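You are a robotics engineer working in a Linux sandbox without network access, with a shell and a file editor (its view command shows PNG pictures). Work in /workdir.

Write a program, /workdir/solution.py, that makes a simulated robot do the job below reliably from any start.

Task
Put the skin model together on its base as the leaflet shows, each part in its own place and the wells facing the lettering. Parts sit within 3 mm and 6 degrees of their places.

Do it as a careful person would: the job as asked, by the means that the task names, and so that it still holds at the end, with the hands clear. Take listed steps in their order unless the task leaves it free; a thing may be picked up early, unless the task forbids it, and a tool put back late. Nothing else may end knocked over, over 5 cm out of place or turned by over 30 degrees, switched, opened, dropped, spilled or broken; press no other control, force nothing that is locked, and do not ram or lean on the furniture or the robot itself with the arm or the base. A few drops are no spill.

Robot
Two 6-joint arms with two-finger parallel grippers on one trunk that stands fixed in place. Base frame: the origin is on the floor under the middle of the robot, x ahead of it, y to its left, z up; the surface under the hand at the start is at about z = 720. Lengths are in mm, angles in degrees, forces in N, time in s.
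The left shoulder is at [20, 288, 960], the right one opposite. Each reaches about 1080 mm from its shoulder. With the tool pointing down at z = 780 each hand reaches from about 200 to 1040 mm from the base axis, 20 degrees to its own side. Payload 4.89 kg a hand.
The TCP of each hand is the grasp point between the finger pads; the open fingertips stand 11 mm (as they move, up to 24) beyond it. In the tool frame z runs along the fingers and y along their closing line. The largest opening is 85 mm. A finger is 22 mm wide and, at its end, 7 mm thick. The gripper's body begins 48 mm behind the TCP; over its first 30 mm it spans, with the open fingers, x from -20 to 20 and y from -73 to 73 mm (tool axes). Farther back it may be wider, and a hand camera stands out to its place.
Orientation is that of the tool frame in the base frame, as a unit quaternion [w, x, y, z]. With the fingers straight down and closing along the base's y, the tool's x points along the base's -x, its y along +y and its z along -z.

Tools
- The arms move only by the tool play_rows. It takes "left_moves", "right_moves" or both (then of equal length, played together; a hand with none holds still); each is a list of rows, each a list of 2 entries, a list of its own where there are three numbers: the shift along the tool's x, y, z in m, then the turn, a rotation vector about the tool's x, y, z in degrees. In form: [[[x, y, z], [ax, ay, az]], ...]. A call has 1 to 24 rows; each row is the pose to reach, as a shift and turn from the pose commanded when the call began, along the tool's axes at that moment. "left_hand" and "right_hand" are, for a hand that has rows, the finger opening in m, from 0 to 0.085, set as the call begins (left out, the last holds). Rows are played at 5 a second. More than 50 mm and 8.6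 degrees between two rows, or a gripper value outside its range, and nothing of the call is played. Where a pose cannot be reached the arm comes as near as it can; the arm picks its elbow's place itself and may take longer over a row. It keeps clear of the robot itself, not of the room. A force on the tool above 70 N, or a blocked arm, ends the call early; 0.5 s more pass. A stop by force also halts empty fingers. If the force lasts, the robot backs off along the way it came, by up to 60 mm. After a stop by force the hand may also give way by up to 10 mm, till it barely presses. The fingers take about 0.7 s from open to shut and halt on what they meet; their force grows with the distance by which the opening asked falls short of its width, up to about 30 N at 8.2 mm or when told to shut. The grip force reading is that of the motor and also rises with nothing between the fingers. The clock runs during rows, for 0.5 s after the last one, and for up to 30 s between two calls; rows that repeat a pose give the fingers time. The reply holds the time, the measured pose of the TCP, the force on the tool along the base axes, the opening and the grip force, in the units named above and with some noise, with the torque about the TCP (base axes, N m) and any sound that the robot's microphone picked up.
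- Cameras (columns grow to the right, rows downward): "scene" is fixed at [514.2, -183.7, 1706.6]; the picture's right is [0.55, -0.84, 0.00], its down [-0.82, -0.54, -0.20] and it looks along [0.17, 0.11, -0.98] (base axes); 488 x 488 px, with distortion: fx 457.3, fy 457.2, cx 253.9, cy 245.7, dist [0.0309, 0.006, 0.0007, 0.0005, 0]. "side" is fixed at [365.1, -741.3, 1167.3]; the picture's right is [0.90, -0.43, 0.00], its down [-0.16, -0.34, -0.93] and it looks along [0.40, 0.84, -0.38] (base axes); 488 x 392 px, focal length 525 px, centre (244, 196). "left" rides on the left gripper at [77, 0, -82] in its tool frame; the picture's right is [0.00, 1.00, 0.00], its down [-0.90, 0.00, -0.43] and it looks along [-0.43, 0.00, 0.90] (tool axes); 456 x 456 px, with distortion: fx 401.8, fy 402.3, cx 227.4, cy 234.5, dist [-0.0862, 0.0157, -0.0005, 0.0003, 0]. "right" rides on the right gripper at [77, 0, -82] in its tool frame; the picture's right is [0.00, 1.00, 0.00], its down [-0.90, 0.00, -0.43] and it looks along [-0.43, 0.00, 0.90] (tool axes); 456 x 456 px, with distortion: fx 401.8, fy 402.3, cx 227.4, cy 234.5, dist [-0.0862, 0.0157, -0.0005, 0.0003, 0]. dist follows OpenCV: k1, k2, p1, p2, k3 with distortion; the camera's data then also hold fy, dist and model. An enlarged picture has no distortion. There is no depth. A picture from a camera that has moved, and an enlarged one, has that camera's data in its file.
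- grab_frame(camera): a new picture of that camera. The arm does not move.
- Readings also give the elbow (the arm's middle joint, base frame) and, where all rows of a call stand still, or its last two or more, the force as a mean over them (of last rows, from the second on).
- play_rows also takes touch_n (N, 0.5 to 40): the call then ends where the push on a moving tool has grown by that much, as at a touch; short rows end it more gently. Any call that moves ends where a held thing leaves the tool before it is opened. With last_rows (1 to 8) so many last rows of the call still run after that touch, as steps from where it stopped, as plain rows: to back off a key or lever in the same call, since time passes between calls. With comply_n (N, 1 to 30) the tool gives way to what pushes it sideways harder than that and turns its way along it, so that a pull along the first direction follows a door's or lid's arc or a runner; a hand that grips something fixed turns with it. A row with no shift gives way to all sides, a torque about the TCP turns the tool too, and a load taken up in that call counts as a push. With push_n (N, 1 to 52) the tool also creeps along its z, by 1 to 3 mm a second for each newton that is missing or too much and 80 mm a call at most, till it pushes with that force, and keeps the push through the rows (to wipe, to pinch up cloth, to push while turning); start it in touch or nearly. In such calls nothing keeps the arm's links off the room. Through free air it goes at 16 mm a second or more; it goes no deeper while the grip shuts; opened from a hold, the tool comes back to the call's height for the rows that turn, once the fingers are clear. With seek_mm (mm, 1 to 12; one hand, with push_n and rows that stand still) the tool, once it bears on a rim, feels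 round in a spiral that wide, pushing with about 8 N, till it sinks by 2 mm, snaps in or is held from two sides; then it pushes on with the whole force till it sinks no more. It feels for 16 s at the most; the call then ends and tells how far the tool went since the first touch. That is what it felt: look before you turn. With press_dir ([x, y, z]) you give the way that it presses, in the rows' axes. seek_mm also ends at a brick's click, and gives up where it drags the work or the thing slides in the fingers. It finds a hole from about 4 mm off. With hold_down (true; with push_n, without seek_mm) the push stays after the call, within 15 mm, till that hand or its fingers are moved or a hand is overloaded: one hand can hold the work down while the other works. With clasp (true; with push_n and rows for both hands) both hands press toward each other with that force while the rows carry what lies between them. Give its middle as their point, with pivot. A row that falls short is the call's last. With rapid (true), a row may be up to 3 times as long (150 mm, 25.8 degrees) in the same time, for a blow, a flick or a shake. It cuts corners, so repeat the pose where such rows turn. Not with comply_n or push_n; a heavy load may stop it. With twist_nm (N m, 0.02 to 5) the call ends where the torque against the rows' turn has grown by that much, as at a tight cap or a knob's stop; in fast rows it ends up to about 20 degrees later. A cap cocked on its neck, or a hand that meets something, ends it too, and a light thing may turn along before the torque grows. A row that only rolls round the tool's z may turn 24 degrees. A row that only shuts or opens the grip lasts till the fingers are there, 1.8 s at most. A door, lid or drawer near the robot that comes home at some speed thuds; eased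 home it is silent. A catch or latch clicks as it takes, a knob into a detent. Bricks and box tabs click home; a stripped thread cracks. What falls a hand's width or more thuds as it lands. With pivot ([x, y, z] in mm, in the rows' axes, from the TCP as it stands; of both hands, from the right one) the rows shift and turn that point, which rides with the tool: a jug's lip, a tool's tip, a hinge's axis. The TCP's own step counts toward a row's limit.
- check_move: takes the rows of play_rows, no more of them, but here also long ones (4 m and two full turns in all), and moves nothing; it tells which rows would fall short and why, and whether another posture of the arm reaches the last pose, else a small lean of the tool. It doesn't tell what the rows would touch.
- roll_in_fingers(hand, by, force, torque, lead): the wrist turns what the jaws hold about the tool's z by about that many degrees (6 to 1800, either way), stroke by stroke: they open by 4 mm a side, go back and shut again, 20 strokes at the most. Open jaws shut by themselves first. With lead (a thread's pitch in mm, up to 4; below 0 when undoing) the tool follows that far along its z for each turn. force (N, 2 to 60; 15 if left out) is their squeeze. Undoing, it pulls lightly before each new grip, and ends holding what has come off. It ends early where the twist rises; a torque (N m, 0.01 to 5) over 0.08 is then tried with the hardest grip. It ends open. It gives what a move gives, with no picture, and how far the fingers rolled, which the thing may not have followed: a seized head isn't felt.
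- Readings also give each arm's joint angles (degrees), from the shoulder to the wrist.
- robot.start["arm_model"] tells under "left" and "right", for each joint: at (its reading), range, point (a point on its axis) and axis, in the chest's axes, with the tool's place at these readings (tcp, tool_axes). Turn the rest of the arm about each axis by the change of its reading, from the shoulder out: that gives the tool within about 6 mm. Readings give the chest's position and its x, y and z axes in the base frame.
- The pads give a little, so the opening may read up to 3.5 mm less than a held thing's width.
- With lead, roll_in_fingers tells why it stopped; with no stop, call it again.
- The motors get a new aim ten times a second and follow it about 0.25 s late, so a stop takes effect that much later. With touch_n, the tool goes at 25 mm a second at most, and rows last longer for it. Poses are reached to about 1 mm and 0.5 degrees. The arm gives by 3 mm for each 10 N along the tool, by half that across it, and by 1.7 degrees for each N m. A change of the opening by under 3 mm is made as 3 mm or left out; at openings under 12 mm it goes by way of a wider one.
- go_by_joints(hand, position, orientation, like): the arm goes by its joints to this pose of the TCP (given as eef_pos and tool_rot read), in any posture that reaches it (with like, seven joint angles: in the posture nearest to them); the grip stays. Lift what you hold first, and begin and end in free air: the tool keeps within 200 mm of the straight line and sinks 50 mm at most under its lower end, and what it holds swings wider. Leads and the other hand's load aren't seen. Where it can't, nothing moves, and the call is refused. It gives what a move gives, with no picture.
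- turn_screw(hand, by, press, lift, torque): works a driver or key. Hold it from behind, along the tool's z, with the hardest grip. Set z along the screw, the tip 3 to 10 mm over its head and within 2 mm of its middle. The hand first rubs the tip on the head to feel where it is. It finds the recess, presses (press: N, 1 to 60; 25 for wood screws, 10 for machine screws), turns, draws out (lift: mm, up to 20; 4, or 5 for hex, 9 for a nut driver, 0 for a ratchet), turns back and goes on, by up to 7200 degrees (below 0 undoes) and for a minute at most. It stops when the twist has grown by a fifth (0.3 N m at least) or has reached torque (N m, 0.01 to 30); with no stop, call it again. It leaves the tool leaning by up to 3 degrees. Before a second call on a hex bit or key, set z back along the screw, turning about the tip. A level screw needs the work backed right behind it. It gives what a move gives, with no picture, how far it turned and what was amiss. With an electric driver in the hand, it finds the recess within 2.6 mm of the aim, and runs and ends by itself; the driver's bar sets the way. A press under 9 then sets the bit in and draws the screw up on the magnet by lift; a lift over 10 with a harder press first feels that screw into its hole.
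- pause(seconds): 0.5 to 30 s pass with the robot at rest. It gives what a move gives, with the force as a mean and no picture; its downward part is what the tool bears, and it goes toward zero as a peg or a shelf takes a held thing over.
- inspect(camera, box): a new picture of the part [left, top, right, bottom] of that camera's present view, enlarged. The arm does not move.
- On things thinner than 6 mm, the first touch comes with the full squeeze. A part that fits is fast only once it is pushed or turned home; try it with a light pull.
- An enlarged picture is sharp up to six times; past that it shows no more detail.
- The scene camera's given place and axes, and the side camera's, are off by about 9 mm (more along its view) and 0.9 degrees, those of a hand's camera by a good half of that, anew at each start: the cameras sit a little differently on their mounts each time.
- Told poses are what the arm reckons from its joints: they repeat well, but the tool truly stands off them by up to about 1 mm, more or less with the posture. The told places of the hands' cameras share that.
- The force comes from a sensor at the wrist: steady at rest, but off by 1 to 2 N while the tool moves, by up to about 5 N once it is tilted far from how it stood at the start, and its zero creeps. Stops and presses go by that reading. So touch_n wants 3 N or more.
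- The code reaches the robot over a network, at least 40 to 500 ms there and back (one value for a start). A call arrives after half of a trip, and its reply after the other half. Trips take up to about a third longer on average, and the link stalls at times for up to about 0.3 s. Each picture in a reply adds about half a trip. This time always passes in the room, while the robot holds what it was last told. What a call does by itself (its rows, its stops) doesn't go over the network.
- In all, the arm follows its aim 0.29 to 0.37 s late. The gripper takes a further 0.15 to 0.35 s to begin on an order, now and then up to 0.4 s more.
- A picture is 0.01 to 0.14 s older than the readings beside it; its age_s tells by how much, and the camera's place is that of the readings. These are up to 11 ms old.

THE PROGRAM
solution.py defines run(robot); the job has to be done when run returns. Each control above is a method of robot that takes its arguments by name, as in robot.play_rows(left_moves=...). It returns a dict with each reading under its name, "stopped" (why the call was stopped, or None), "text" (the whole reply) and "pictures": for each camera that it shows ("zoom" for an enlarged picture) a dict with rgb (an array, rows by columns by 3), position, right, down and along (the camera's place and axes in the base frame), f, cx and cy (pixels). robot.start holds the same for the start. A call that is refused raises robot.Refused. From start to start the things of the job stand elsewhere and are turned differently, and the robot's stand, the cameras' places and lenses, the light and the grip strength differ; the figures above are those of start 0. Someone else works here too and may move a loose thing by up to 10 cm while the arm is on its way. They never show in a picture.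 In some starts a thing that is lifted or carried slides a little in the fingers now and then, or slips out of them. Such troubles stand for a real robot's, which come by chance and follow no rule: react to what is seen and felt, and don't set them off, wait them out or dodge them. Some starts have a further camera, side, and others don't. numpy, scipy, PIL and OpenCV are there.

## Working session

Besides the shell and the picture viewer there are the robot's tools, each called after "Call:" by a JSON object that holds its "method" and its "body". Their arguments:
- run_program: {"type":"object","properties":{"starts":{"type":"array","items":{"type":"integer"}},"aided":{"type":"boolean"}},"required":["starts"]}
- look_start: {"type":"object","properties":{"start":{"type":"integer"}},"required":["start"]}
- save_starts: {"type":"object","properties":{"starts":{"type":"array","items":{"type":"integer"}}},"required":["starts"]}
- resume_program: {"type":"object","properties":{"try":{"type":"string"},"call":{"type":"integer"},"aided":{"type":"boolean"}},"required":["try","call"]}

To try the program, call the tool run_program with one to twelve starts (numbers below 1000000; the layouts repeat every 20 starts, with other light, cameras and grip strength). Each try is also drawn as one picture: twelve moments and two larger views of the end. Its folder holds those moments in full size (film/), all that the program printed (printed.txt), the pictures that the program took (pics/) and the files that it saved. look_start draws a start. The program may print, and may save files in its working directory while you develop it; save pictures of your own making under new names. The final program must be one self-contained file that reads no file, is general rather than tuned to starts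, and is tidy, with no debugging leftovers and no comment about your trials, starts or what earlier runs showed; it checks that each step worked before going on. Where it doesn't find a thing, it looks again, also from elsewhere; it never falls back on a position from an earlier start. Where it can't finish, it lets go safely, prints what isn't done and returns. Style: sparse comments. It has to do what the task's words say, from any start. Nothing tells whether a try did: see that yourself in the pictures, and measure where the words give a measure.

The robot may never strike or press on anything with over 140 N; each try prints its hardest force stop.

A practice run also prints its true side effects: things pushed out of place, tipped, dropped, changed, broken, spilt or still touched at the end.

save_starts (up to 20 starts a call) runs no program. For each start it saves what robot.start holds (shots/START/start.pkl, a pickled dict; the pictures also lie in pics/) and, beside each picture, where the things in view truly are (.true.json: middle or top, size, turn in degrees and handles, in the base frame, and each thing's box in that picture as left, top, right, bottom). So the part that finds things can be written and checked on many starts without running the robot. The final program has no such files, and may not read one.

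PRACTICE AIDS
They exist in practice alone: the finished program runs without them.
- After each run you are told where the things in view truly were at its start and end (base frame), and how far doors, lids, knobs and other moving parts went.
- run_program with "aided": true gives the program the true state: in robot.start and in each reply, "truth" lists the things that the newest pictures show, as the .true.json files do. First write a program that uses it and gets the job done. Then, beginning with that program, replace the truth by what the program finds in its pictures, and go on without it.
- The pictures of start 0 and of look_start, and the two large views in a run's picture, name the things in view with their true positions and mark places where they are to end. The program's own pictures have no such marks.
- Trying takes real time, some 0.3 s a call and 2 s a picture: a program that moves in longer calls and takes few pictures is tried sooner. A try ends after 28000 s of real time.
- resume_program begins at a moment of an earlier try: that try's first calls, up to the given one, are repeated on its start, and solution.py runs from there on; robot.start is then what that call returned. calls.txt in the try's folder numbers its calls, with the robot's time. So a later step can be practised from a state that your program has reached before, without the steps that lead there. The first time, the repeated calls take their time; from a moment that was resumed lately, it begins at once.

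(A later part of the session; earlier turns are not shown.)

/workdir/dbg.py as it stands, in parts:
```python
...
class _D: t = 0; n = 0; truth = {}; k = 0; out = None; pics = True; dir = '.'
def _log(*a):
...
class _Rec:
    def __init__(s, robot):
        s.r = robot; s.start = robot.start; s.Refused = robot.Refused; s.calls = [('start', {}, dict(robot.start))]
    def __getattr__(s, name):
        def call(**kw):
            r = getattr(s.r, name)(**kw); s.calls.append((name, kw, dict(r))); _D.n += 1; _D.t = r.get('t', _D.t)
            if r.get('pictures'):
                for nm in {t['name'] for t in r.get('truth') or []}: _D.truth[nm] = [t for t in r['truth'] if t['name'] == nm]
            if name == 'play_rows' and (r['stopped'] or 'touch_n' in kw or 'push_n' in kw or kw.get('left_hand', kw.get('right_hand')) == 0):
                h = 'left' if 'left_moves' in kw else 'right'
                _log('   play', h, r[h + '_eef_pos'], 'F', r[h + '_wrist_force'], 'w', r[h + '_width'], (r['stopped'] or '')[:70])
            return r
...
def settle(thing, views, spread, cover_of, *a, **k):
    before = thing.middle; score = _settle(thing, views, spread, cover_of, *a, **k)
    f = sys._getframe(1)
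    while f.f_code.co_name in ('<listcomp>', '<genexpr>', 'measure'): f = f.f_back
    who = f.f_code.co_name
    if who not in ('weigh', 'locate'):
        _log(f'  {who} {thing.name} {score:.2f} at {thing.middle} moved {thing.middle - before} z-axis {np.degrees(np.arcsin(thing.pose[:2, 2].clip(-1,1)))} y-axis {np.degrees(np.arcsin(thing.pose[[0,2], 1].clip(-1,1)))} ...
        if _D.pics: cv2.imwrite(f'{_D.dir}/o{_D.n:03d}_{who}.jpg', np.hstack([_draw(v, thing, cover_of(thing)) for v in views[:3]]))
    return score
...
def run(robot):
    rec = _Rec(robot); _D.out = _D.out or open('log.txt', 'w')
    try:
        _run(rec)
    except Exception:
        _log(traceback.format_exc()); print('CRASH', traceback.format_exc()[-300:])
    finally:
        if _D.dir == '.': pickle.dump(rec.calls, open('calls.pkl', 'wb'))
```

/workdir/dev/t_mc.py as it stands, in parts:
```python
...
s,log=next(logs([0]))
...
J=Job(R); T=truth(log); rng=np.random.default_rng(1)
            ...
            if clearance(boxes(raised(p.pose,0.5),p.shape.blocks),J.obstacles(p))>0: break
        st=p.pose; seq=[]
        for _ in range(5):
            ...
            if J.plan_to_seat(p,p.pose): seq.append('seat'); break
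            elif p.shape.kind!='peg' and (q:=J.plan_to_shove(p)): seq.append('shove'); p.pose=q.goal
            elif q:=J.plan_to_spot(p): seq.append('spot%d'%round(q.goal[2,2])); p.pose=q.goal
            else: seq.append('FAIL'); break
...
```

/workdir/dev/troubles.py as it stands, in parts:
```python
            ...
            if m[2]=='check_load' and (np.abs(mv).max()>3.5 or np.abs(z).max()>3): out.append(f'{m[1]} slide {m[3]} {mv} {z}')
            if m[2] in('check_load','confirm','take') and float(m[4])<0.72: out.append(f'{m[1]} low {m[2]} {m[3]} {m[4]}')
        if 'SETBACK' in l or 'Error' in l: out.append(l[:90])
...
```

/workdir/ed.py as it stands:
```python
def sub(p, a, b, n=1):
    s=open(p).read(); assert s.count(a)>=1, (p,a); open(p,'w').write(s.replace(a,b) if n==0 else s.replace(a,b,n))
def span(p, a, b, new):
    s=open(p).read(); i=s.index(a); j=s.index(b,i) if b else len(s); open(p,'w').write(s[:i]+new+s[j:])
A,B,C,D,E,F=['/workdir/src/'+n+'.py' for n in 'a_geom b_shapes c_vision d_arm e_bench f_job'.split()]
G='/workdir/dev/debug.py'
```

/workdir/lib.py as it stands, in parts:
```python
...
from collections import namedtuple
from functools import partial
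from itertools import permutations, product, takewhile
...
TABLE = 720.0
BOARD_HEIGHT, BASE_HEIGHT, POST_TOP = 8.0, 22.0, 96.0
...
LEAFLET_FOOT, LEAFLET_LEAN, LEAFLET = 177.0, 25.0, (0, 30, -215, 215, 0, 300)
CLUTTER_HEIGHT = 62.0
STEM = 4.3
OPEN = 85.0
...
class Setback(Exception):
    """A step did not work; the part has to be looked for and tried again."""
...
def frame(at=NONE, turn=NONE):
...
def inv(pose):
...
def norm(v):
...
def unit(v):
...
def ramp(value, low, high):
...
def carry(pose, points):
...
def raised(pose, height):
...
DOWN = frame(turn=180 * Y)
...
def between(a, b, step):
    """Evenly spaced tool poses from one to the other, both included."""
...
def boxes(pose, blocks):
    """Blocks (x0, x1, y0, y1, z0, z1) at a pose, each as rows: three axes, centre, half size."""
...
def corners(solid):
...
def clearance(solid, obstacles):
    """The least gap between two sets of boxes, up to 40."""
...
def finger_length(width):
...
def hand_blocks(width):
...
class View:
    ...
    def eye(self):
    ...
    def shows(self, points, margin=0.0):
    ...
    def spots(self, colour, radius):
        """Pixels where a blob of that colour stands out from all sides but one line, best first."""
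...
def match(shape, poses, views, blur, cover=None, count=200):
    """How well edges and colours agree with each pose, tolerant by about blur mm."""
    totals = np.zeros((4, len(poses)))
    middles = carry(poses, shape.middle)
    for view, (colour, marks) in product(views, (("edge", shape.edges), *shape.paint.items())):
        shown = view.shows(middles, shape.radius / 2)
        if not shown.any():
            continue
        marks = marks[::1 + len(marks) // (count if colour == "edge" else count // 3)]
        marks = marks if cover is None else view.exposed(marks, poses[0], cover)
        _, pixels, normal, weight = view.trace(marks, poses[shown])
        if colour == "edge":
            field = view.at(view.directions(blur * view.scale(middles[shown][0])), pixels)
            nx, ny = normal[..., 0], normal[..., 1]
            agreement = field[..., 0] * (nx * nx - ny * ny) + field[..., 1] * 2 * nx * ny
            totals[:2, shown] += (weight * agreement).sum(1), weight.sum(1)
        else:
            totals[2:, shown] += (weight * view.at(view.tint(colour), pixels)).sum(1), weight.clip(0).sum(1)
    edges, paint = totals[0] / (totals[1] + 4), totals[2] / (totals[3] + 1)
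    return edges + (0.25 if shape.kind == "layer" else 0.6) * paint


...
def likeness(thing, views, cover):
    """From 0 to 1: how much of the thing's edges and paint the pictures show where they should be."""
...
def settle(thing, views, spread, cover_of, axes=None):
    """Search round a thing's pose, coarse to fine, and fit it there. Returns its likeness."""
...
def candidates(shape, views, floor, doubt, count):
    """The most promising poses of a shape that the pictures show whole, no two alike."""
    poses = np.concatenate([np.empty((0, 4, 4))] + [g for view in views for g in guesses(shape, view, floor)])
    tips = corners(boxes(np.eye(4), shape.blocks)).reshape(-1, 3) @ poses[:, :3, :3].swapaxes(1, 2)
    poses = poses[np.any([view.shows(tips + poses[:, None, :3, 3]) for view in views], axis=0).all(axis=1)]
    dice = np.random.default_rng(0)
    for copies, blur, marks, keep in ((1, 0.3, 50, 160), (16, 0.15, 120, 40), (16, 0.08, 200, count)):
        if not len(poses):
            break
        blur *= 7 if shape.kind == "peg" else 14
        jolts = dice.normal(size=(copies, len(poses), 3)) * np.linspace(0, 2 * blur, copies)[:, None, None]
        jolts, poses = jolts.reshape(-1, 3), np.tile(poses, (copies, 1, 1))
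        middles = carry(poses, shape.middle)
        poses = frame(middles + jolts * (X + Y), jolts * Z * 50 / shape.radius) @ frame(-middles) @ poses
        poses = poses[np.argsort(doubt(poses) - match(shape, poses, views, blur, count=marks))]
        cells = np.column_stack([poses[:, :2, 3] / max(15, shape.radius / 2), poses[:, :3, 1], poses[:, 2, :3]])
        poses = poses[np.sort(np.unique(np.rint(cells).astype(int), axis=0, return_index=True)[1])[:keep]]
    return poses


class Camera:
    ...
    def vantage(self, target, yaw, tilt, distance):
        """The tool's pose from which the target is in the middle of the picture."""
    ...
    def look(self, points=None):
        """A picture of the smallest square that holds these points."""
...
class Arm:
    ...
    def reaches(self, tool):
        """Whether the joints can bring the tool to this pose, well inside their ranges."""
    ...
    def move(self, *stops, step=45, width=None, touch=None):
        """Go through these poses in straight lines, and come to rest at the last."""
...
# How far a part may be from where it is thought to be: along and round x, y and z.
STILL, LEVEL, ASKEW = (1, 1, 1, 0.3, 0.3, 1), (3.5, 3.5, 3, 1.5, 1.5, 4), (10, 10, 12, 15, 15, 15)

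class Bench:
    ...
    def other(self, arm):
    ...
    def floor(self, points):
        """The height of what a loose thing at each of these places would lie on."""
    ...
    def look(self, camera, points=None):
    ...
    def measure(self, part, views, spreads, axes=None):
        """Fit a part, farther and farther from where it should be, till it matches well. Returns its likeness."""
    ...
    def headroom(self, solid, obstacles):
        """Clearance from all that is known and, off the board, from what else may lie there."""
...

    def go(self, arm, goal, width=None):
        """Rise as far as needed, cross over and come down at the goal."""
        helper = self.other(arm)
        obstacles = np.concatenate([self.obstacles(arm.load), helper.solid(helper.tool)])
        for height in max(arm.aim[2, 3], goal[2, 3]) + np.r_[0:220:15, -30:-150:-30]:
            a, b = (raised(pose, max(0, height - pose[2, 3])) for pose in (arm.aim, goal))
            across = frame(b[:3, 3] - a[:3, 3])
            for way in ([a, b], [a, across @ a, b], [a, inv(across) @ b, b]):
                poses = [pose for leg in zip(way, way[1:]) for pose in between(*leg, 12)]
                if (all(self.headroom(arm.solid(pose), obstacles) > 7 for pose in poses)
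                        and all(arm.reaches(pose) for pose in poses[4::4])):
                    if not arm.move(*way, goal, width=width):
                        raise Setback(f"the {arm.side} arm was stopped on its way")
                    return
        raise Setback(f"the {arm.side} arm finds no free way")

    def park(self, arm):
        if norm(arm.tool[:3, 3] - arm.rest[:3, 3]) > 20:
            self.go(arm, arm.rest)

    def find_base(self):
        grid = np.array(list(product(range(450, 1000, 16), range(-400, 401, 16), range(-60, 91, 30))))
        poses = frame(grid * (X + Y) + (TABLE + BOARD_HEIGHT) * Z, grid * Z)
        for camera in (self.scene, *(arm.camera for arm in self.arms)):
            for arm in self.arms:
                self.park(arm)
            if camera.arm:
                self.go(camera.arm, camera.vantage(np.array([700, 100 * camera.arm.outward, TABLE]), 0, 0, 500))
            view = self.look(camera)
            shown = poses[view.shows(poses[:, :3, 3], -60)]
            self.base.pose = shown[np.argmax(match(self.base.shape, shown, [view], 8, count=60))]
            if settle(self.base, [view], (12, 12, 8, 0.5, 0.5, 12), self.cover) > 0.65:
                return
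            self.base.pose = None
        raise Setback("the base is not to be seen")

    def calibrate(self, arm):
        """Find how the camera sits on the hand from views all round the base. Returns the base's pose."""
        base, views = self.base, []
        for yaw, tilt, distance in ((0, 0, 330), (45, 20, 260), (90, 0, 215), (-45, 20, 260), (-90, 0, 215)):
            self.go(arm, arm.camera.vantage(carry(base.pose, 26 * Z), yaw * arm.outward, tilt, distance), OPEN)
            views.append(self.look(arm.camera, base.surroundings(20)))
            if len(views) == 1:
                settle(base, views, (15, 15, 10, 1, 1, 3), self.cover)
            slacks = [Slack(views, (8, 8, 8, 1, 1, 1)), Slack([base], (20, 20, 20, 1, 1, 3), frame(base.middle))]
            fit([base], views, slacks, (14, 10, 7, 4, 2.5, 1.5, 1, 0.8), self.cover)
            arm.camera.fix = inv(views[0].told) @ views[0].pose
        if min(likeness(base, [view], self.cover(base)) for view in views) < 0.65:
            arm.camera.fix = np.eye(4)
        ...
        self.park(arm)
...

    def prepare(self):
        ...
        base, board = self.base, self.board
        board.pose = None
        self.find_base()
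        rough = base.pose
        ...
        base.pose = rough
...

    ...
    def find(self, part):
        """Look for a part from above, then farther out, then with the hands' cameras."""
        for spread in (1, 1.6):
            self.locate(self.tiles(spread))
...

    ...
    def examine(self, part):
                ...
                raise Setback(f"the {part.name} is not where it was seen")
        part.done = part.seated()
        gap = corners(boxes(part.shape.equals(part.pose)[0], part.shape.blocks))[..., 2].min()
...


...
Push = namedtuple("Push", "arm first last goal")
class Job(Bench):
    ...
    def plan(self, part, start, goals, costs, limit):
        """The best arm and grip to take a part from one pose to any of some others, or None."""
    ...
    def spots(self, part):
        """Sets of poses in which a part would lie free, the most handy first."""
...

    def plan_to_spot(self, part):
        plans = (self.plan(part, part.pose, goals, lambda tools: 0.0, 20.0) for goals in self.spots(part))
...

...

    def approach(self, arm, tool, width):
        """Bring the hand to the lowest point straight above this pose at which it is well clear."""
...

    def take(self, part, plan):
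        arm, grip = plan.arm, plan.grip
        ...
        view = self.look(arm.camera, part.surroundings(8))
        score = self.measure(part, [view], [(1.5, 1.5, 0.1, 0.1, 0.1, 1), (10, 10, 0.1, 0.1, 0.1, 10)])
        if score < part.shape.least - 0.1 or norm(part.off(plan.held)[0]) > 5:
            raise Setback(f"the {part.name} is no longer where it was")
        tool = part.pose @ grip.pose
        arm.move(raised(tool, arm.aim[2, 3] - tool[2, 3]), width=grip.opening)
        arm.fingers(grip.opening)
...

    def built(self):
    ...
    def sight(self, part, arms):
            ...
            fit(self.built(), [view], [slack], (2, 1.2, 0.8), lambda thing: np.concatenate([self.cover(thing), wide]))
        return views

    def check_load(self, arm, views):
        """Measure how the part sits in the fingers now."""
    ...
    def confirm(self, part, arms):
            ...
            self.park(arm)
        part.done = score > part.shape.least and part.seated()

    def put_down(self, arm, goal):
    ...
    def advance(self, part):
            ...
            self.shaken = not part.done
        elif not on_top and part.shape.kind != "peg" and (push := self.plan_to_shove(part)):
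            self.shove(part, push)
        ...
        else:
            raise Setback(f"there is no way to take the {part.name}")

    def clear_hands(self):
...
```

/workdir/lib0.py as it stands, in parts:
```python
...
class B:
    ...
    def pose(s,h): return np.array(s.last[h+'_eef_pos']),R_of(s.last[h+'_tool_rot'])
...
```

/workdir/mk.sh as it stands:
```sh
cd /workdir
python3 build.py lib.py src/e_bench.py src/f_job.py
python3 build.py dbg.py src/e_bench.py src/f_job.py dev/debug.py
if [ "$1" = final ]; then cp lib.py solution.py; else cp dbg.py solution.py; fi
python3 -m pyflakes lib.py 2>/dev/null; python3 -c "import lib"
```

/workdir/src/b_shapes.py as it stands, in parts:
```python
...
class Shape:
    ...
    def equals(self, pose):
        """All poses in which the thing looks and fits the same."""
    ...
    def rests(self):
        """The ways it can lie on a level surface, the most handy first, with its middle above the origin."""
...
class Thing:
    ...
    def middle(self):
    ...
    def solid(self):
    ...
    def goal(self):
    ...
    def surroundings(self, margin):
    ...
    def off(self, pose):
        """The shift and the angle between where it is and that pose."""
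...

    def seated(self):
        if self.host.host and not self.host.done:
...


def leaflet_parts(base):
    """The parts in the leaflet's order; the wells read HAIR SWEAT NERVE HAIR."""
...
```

```bash
cd /workdir && python3 - <<'EOF'
from ed import *
sub(A,'CLUTTER_HEIGHT = 62.0','CLUTTER_HEIGHT, MODEL_HEIGHT = 62.0, 136.0')
sub(C,'''    totals = np.zeros((4, len(poses)))
''','''    if len(poses) > 3000:
        return np.concatenate([match(shape, half, views, blur, cover, count) for half in np.array_split(poses, 2)])
    totals = np.zeros((4, len(poses)))
''')
sub(C,'''    tips = corners(boxes(np.eye(4), shape.blocks)).reshape(-1, 3) @ poses[:, :3, :3].swapaxes(1, 2)
    poses = poses[np.any([view.shows(tips + poses[:, None, :3, 3]) for view in views], axis=0).all(axis=1)]
''','''    for tip in corners(boxes(np.eye(4), shape.blocks)).reshape(-1, 3):
        poses = poses[np.any([view.shows(carry(poses, tip)) for view in views], axis=0)]
''')
span(E,'    def go(self','    def park(','''    def route(self, arm, goal):
        """The lowest free crossing from above the hand to above the goal."""
        helper = self.other(arm)
        obstacles = np.concatenate([self.obstacles(arm.load), helper.solid(helper.tool)])
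        for height in max(arm.aim[2, 3], goal[2, 3]) + np.r_[0:220:15, -30:-150:-30]:
            a, b = (raised(pose, max(0, height - pose[2, 3])) for pose in (arm.aim, goal))
            across = frame(b[:3, 3] - a[:3, 3])
            for way in ([a, b], [a, across @ a, b], [a, inv(across) @ b, b]):
                poses = [pose for leg in zip(way, way[1:]) for pose in between(*leg, 12)]
                if (all(self.headroom(arm.solid(pose), obstacles) > 7 for pose in poses)
                        and all(arm.reaches(pose) for pose in poses[4::4])):
                    return way
        raise Setback(f"the {arm.side} arm finds no free way")

    def go(self, arm, goal, width=None):
        """Rise, cross over and come down at the goal, feeling the way where things may stand."""
        way = self.route(arm, goal)
        low = self.table + MODEL_HEIGHT - corners(arm.solid(goal))[..., 2].min()
        slow = np.clip(low, 0, way[-1][2, 3] - goal[2, 3])
        there = arm.move(*way, raised(goal, slow), step=25 if arm.load else 45, width=width)
        if not there or (slow > 0 and not arm.move(goal, step=8, touch=8)):
            raise Setback(f"the {arm.side} arm was stopped on its way")

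''')
span(E,'    def find_base(','    def calibrate(','''    def seek_base(self, views):
        """Look for the base all over these pictures; its pose stays as it was if it is not there."""
        base, before = self.base, self.base.pose
        grid = np.array(list(product(range(450, 1000, 16), range(-400, 401, 16), range(-80, 91, 10))))
        poses = frame(grid * (X + Y) + (self.table + BOARD_HEIGHT) * Z, grid * Z)
        poses = poses[np.any([view.shows(poses[:, :3, 3], -60) for view in views], axis=0)]
        base.pose = poses[np.argmax(match(base.shape, poses, views, 8, count=60))]
        spread = (12, 12, 8, 0.5, 0.5, 6) if before is None else (12, 12, 0.01, 0.01, 0.01, 6)
        if settle(base, views, spread, lambda thing: self.cover(thing)[:0]) < 0.65:
            base.pose = before

    def find_base(self):
        for camera in (self.scene, *(arm.camera for arm in self.arms)):
            for arm in self.arms:
                self.park(arm)
            if camera.arm:
                self.go(camera.arm, camera.vantage(np.array([700, 100 * camera.arm.outward, TABLE]), 0, 0, 500))
            self.seek_base([self.look(camera)])
            if self.base.pose is not None:
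                return
        raise Setback("the base is not to be seen")

    def follow_base(self):
        """Take note of it if the base has been moved, with all that is on it."""
        before = self.base.pose
        self.seek_base([self.look(self.scene, self.base.surroundings(110))])
        shift, turn = self.base.off(before)
        if norm(shift) < 2 and turn < 1.2:
            self.base.pose = before
        for part in self.parts:
            if part.done:
                part.pose = part.goal

''')
sub(E,'''        board.pose = None
        self.find_base()''','''        base.pose = board.pose = None
        self.find_base()''')
sub(E,'''        for spread in (1, 1.6):''','''        self.follow_base()
        for spread in (1, 1.6):''')
span(E,'        part.done = part.seated()',None,'''        lowest = corners(boxes(part.shape.equals(part.pose)[0], part.shape.blocks))[..., 2].min()
        gap = lowest - self.floor(part.middle[None])[0]
        if not part.tick_off() and abs(gap) < 3:
            part.pose = raised(part.pose, -gap)
''')
span(B,'    def seated(self','def leaflet_parts','''    def tick_off(self):
        """Count it as done if it is in its seat."""
        if self.host.done or not self.host.host:
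            shift, turn = self.off(self.goal)
            if norm(shift) < 2.2 and turn < 4.5:
                self.pose, self.done = self.goal, True
        return self.done


''')
sub(F,'''        part.done = score > part.shape.least and part.seated()
''','''        if score > part.shape.least:
            part.tick_off()
''')
sub(F,'''        return views

    def check_load''','''        top = copy([thing for thing in self.built() if thing.shape.axis is None][-1])
        cover = np.concatenate([wide] + [thing.solid for thing in self.built() if thing.shape is not top.shape])
        score = likeness(top, views, cover)
        if score < max(0.5, settle(top, views, SLID, lambda thing: cover) - 0.12):
            raise Setback("the model is no longer where it was")
        return views

    def check_load''')
sub(F,'[(1.5, 1.5, 0.1, 0.1, 0.1, 1), (10, 10, 0.1, 0.1, 0.1, 10)]','[(1.5, 1.5, 0.1, 0.1, 0.1, 1), SLID]')
sub(E,'STILL, LEVEL, ASKEW = (1, 1, 1, 0.3, 0.3, 1), (3.5, 3.5, 3, 1.5, 1.5, 4), (10, 10, 12, 15, 15, 15)','''STILL, LEVEL = (1, 1, 1, 0.3, 0.3, 1), (3.5, 3.5, 3, 1.5, 1.5, 4)
SLID, ASKEW = (10, 10, 0.1, 0.1, 0.1, 8), (10, 10, 12, 15, 15, 15)''')
sub(A,'from functools','from copy import copy\nfrom functools')
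span(F,'    def plan_to_spot(','    def approach(','''    def plan_to_lift(self, part, start, limit=14.0):
        return self.plan(part, start, part.shape.equals(raised(start, 120)), lambda tools: 0.0, limit)

    def plan_to_spot(self, part, start):
        plans = (self.plan(part, start, goals, lambda tools: 0.0, 22.0) for goals in self.spots(part))
        return self.plan_to_lift(part, start) and next(filter(None, plans), None)

    def plan_to_shove(self, part, plan_next):
        """A plan to push a hemmed-in part by its end till the next plan can be made."""
        obstacles, limit, best = self.obstacles(part), 14.0, None
        level = part.shape.equals(part.pose)[0]
        lengthwise = unit(level[:3, np.argmax(part.shape.size * (np.abs(level[2, :3]) < 0.7))] * (X + Y))
        for travel, way in product(range(120, 29, -15), (lengthwise, -lengthwise)):
            swept = [boxes(frame(step * way + 3 * Z) @ level, part.shape.blocks) for step in range(5, travel + 6, 15)]
            if clearance(np.concatenate(swept), obstacles) < -2:
                continue
            then = plan_next(part, frame((travel - 3) * way) @ level, limit - travel / 100)
            if then:
                cost, push = self.stroke(part, way, travel, obstacles, then.cost + travel / 100, limit)
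                limit, best = cost, push or best
        return best

    def stroke(self, part, way, travel, obstacles, spent, limit):
        """The cheapest stroke of the shut fingers that pushes a part this way, and its cost."""
        outline = corners(boxes(part.shape.equals(part.pose)[0], part.shape.blocks)).reshape(-1, 3)
        depth = (part.middle - outline) @ way
        behind = part.middle - (depth.max() + 19) * way
        behind[2] = max(outline[depth > depth.max() - 12, 2].min(), self.floor(behind[None])[0] + 3)
        best = None
        for aside, tilt, turn, arm in product((0, 6, -6, 10, -10), (0, 8, -8, 16, -16), range(0, 360, 90), self.arms):
            yaw = (np.degrees(np.arctan2(way[1], way[0])) + turn + 180) % 360 - 180
            cost = spent + abs(aside) / 5 + abs(tilt) / 30 + (turn % 180 > 0) + norm(arm.shoulder - behind) / 1000
            if cost >= limit or abs(yaw) > 135:
                continue
            tip = frame(behind + aside * np.cross(Z, way) + abs(tilt) / 8 * Z, tilt * Y)
            first = tip @ frame(turn=yaw * Z) @ DOWN @ frame(-finger_length(0) * Z)
            last = frame((travel + (12 if turn % 180 else 8)) * way + 2 * Z) @ first
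            hand = np.array([boxes(pose, hand_blocks(0)) for pose in between(first, last, 15)])
            tips, rest = (clearance(half.reshape(-1, 5, 3), obstacles) for half in np.split(hand, [4], axis=1))
            cost += 2 * ramp(rest, 10, 3)
            if cost < limit and tips > 2 and rest > 3 and arm.reaches(first) and arm.reaches(last):
                limit, best = cost, Push(arm, first, last, frame(travel * way) @ part.pose)
        return limit, best

    def shove(self, part, push):
        arm = push.arm
        self.park(self.other(arm))
        self.approach(arm, push.first, 0)
        self.recheck(arm, part)
        if not arm.move(push.first, step=5, touch=4):
            raise Setback(f"something is in the way beside the {part.name}")
        free = arm.move(push.last, step=5, touch=7 if part.shape.kind == "layer" else 4)
        part.pose = frame((arm.tool - push.last)[:3, 3] * (X + Y)) @ push.goal
        arm.move(frame(5 * unit((push.first - push.last)[:3, 3]) + Z) @ arm.aim)
        if not free:
            raise Setback(f"the {part.name} does not slide freely")

''')
span(F,'    def take(self','        tool = part.pose @ grip.pose\n        arm.move(raised(tool, arm.aim','''    def recheck(self, arm, part):
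        """A last look at a part from right above it."""
        before = part.pose
        view = self.look(arm.camera, part.surroundings(8))
        score = self.measure(part, [view], [(1.5, 1.5, 0.1, 0.1, 0.1, 1), SLID])
        shift, turn = part.off(before)
        if score < part.shape.least - 0.1 or norm(shift) > 5 or turn > 5:
            raise Setback(f"the {part.name} is no longer where it was")

    def take(self, part, plan):
        arm, grip = plan.arm, plan.grip
        self.park(self.other(arm))
        part.pose = plan.held
        self.approach(arm, part.pose @ grip.pose, OPEN)
        self.recheck(arm, part)
''')
span(F,'        elif not on_top and part.shape.kind != "peg"','        else:\n            raise Setback(f"there is no way','''        elif not on_top and part.shape.kind == "layer" and (push := self.plan_to_shove(part, self.plan_to_seat)):
            self.shove(part, push)
        elif plan := self.plan_to_spot(part, part.pose):
            self.take(part, plan)
            self.put_down(plan.arm, plan.goal)
        elif push := self.plan_to_shove(part, self.plan_to_lift):
            self.shove(part, push)
''')
sub(G,"s.calls = [('start', {}, dict(robot.start))]","s.f = open('calls.pkl' if _D.dir == '.' else os.devnull, 'wb'); pickle.dump([('start', {}, dict(robot.start))], s.f)")
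sub(G,"s.calls.append((name, kw, dict(r)))","pickle.dump([(name, kw, dict(r))], s.f)")
sub(G,"        if _D.dir == '.': pickle.dump(rec.calls, open('calls.pkl', 'wb'))","        rec.f.close()")
sub(G,"'touch_n' in kw or","kw.get('touch_n', 8) != 8 or")
sub(G,"    before = thing.middle; score","    was = likeness(thing, views, cover_of(thing)) if sys._getframe(1).f_code.co_name == 'sight' else None\n    before = thing.middle; score")
sub(G,"    if who not in ('weigh', 'locate'):","    if was is not None:\n        _log(f'  model {thing.name} {was:.2f} best {score:.2f} moved {thing.middle - before}')\n    elif who not in ('weigh', 'locate'):")
M='dev/t_mc.py'
sub(M,"""elif p.shape.kind!='peg' and (q:=J.plan_to_shove(p)):""","""elif p.shape.kind=='layer' and (q:=J.plan_to_shove(p,J.plan_to_seat)):""")
sub(M,"J.plan_to_spot(p): seq.append('spot%d'%round(q.goal[2,2])); p.pose=q.goal","J.plan_to_spot(p,p.pose): seq.append('spot%d'%round(q.goal[2,2])); p.pose=q.goal\n            elif q:=J.plan_to_shove(p,J.plan_to_lift): seq.append('push'); p.pose=q.goal")
sub(M,"        st=p.pose; seq=[]","""        if trial%4==0 and p.shape.axis is not None and (r or p.shape.kind=='vessel'):   # rolled against a wall
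            while 1:
                p.pose=frame(at,90*rng.integers(4)*Z)@rests[r]; d=np.cross(Z,p.pose[:3,:3]@p.shape.axis)*rng.choice([-1,1]); ok=False
                for _ in range(80):
                    if clearance(boxes(raised(p.pose,0.5),p.shape.blocks),J.obstacles(p))<0.4: break
                    p.pose=frame(d)@p.pose; ok=True
                else: ok=False
                if ok and abs(J.floor(p.middle[None])[0]-at[2])<1: break
                at=np.array([rng.uniform(570,850),by+rng.uniform(-200,200),0]); at[2]=J.floor(at[None])[0]
        st=p.pose; seq=[]""")
sub('dev/t_plan.py','J.plan_to_shove(p)','J.plan_to_shove(p,J.plan_to_seat)'); sub('dev/t_plan.py','J.plan_to_spot(p)','J.plan_to_spot(p,p.pose)')
sub('dev/troubles.py',"'confirm','take')","'confirm','recheck')")
EOF
sh mk.sh; python3 dev/replay.py 015_start5 4; cat runs/replay/log.txt | head -3; cd dev; python3 t_plan.py 0 17 | grep shove;  (OMP_NUM_THREADS=1 timeout 500 python3 t_mc.py 80 2 5 > /tmp/a.txt 2>&1 &  OMP_NUM_THREADS=1 timeout 500 python3 t_mc.py 80 4 7 > /tmp/b.txt 2>&1; wait); cat /tmp/a.txt /tmp/b.txt | cut -c1-330
```

```text
Not in place: fat layer, artery, vein, dermis, sweat gland, nerve ending, left hair, right hair, epidermis.
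calls 4 peak MB 202
[3 7s]   seek_base base 0.91 at [697.5  58.1 732.2] moved [ 7.5 10.1 -6.8] z-axis [ 0.1 -0.4] y-axis [-0.5  0.4] 
     shove ('right', array([ 804.3, -105. ,  755.7]), array([804.3,   8. , 757.7]), (array([ 0.,  8., -0.]), np.float64(89.99999999999999))) 2.7s
     shove ('right', array([ 804.3, -155. ,  755.7]), array([804.3, -42. , 757.7]), (array([ 0.,  8., -0.]), np.float64(89.99999999999999))) 2.7s
vein {(0, 'seat'): 73, (0, 'push', 'seat'): 7} worst 8s
   nerve ending 1 40 [740.  51. 757.] axis [0. 1.] ['FAIL']
   nerve ending 1 -60 [663. -29. 757.] axis [-0.04 -1.  ] ['FAIL']
   nerve ending 1 140 [668. -16. 757.] axis [ 0.06 -1.  ] ['FAIL']
   nerve ending 1 40 [696. 181. 735.] axis [-1.  0.] ['FAIL']
   nerve ending 1 -60 [768. -97. 735.] axis [-1.  0.] ['FAIL']
   nerve ending 1 -60 [743.  49. 757.] axis [ 0.03 -1.  ] ['FAIL']
   nerve ending 1 140 [671. -14. 757.] axis [0. 1.] ['FAIL']
nerve ending {(1, 'spot0', 'spot1', 'seat'): 22, (1, 'spot1', 'seat'): 25, (0, 'seat'): 26, (1, 'FAIL'): 7} worst 2s
   sweat gland 1 -60 [682. 210. 735.] axis [0.49 0.87] ['FAIL']
   sweat gland 1 40 [ 704. -112.  735.] axis [-0.92 -0.39] ['FAIL']
   sweat gland 1 40 [739. -50. 757.] axis [0. 1.] ['FAIL']
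   sweat gland 1 -60 [785.  93. 735.] axis [ 0.98 -0.18] ['FAIL']
   sweat gland 1 40 [671. -55. 757.] axis [0. 1.] ['FAIL']
sweat gland {(1, 'spot0', 'spot1', 'seat'): 37, (1, 'spot1', 'seat'): 15, (0, 'seat'): 22, (1, 'FAIL'): 5, (1, 'push', 'spot0', 'spot1', 'seat'): 1} worst 2s
   right hair 1 140 [723.  78. 757.] axis [-1.  0.] ['FAIL']
right hair {(1, 'spot0', 'spot1', 'seat'): 32, (1, 'spot1', 'seat'): 20, (0, 'seat'): 26, (1, 'push', 'spot0', 'spot1', 'seat'): 1, (1, 'FAIL'): 1} worst 3s
```

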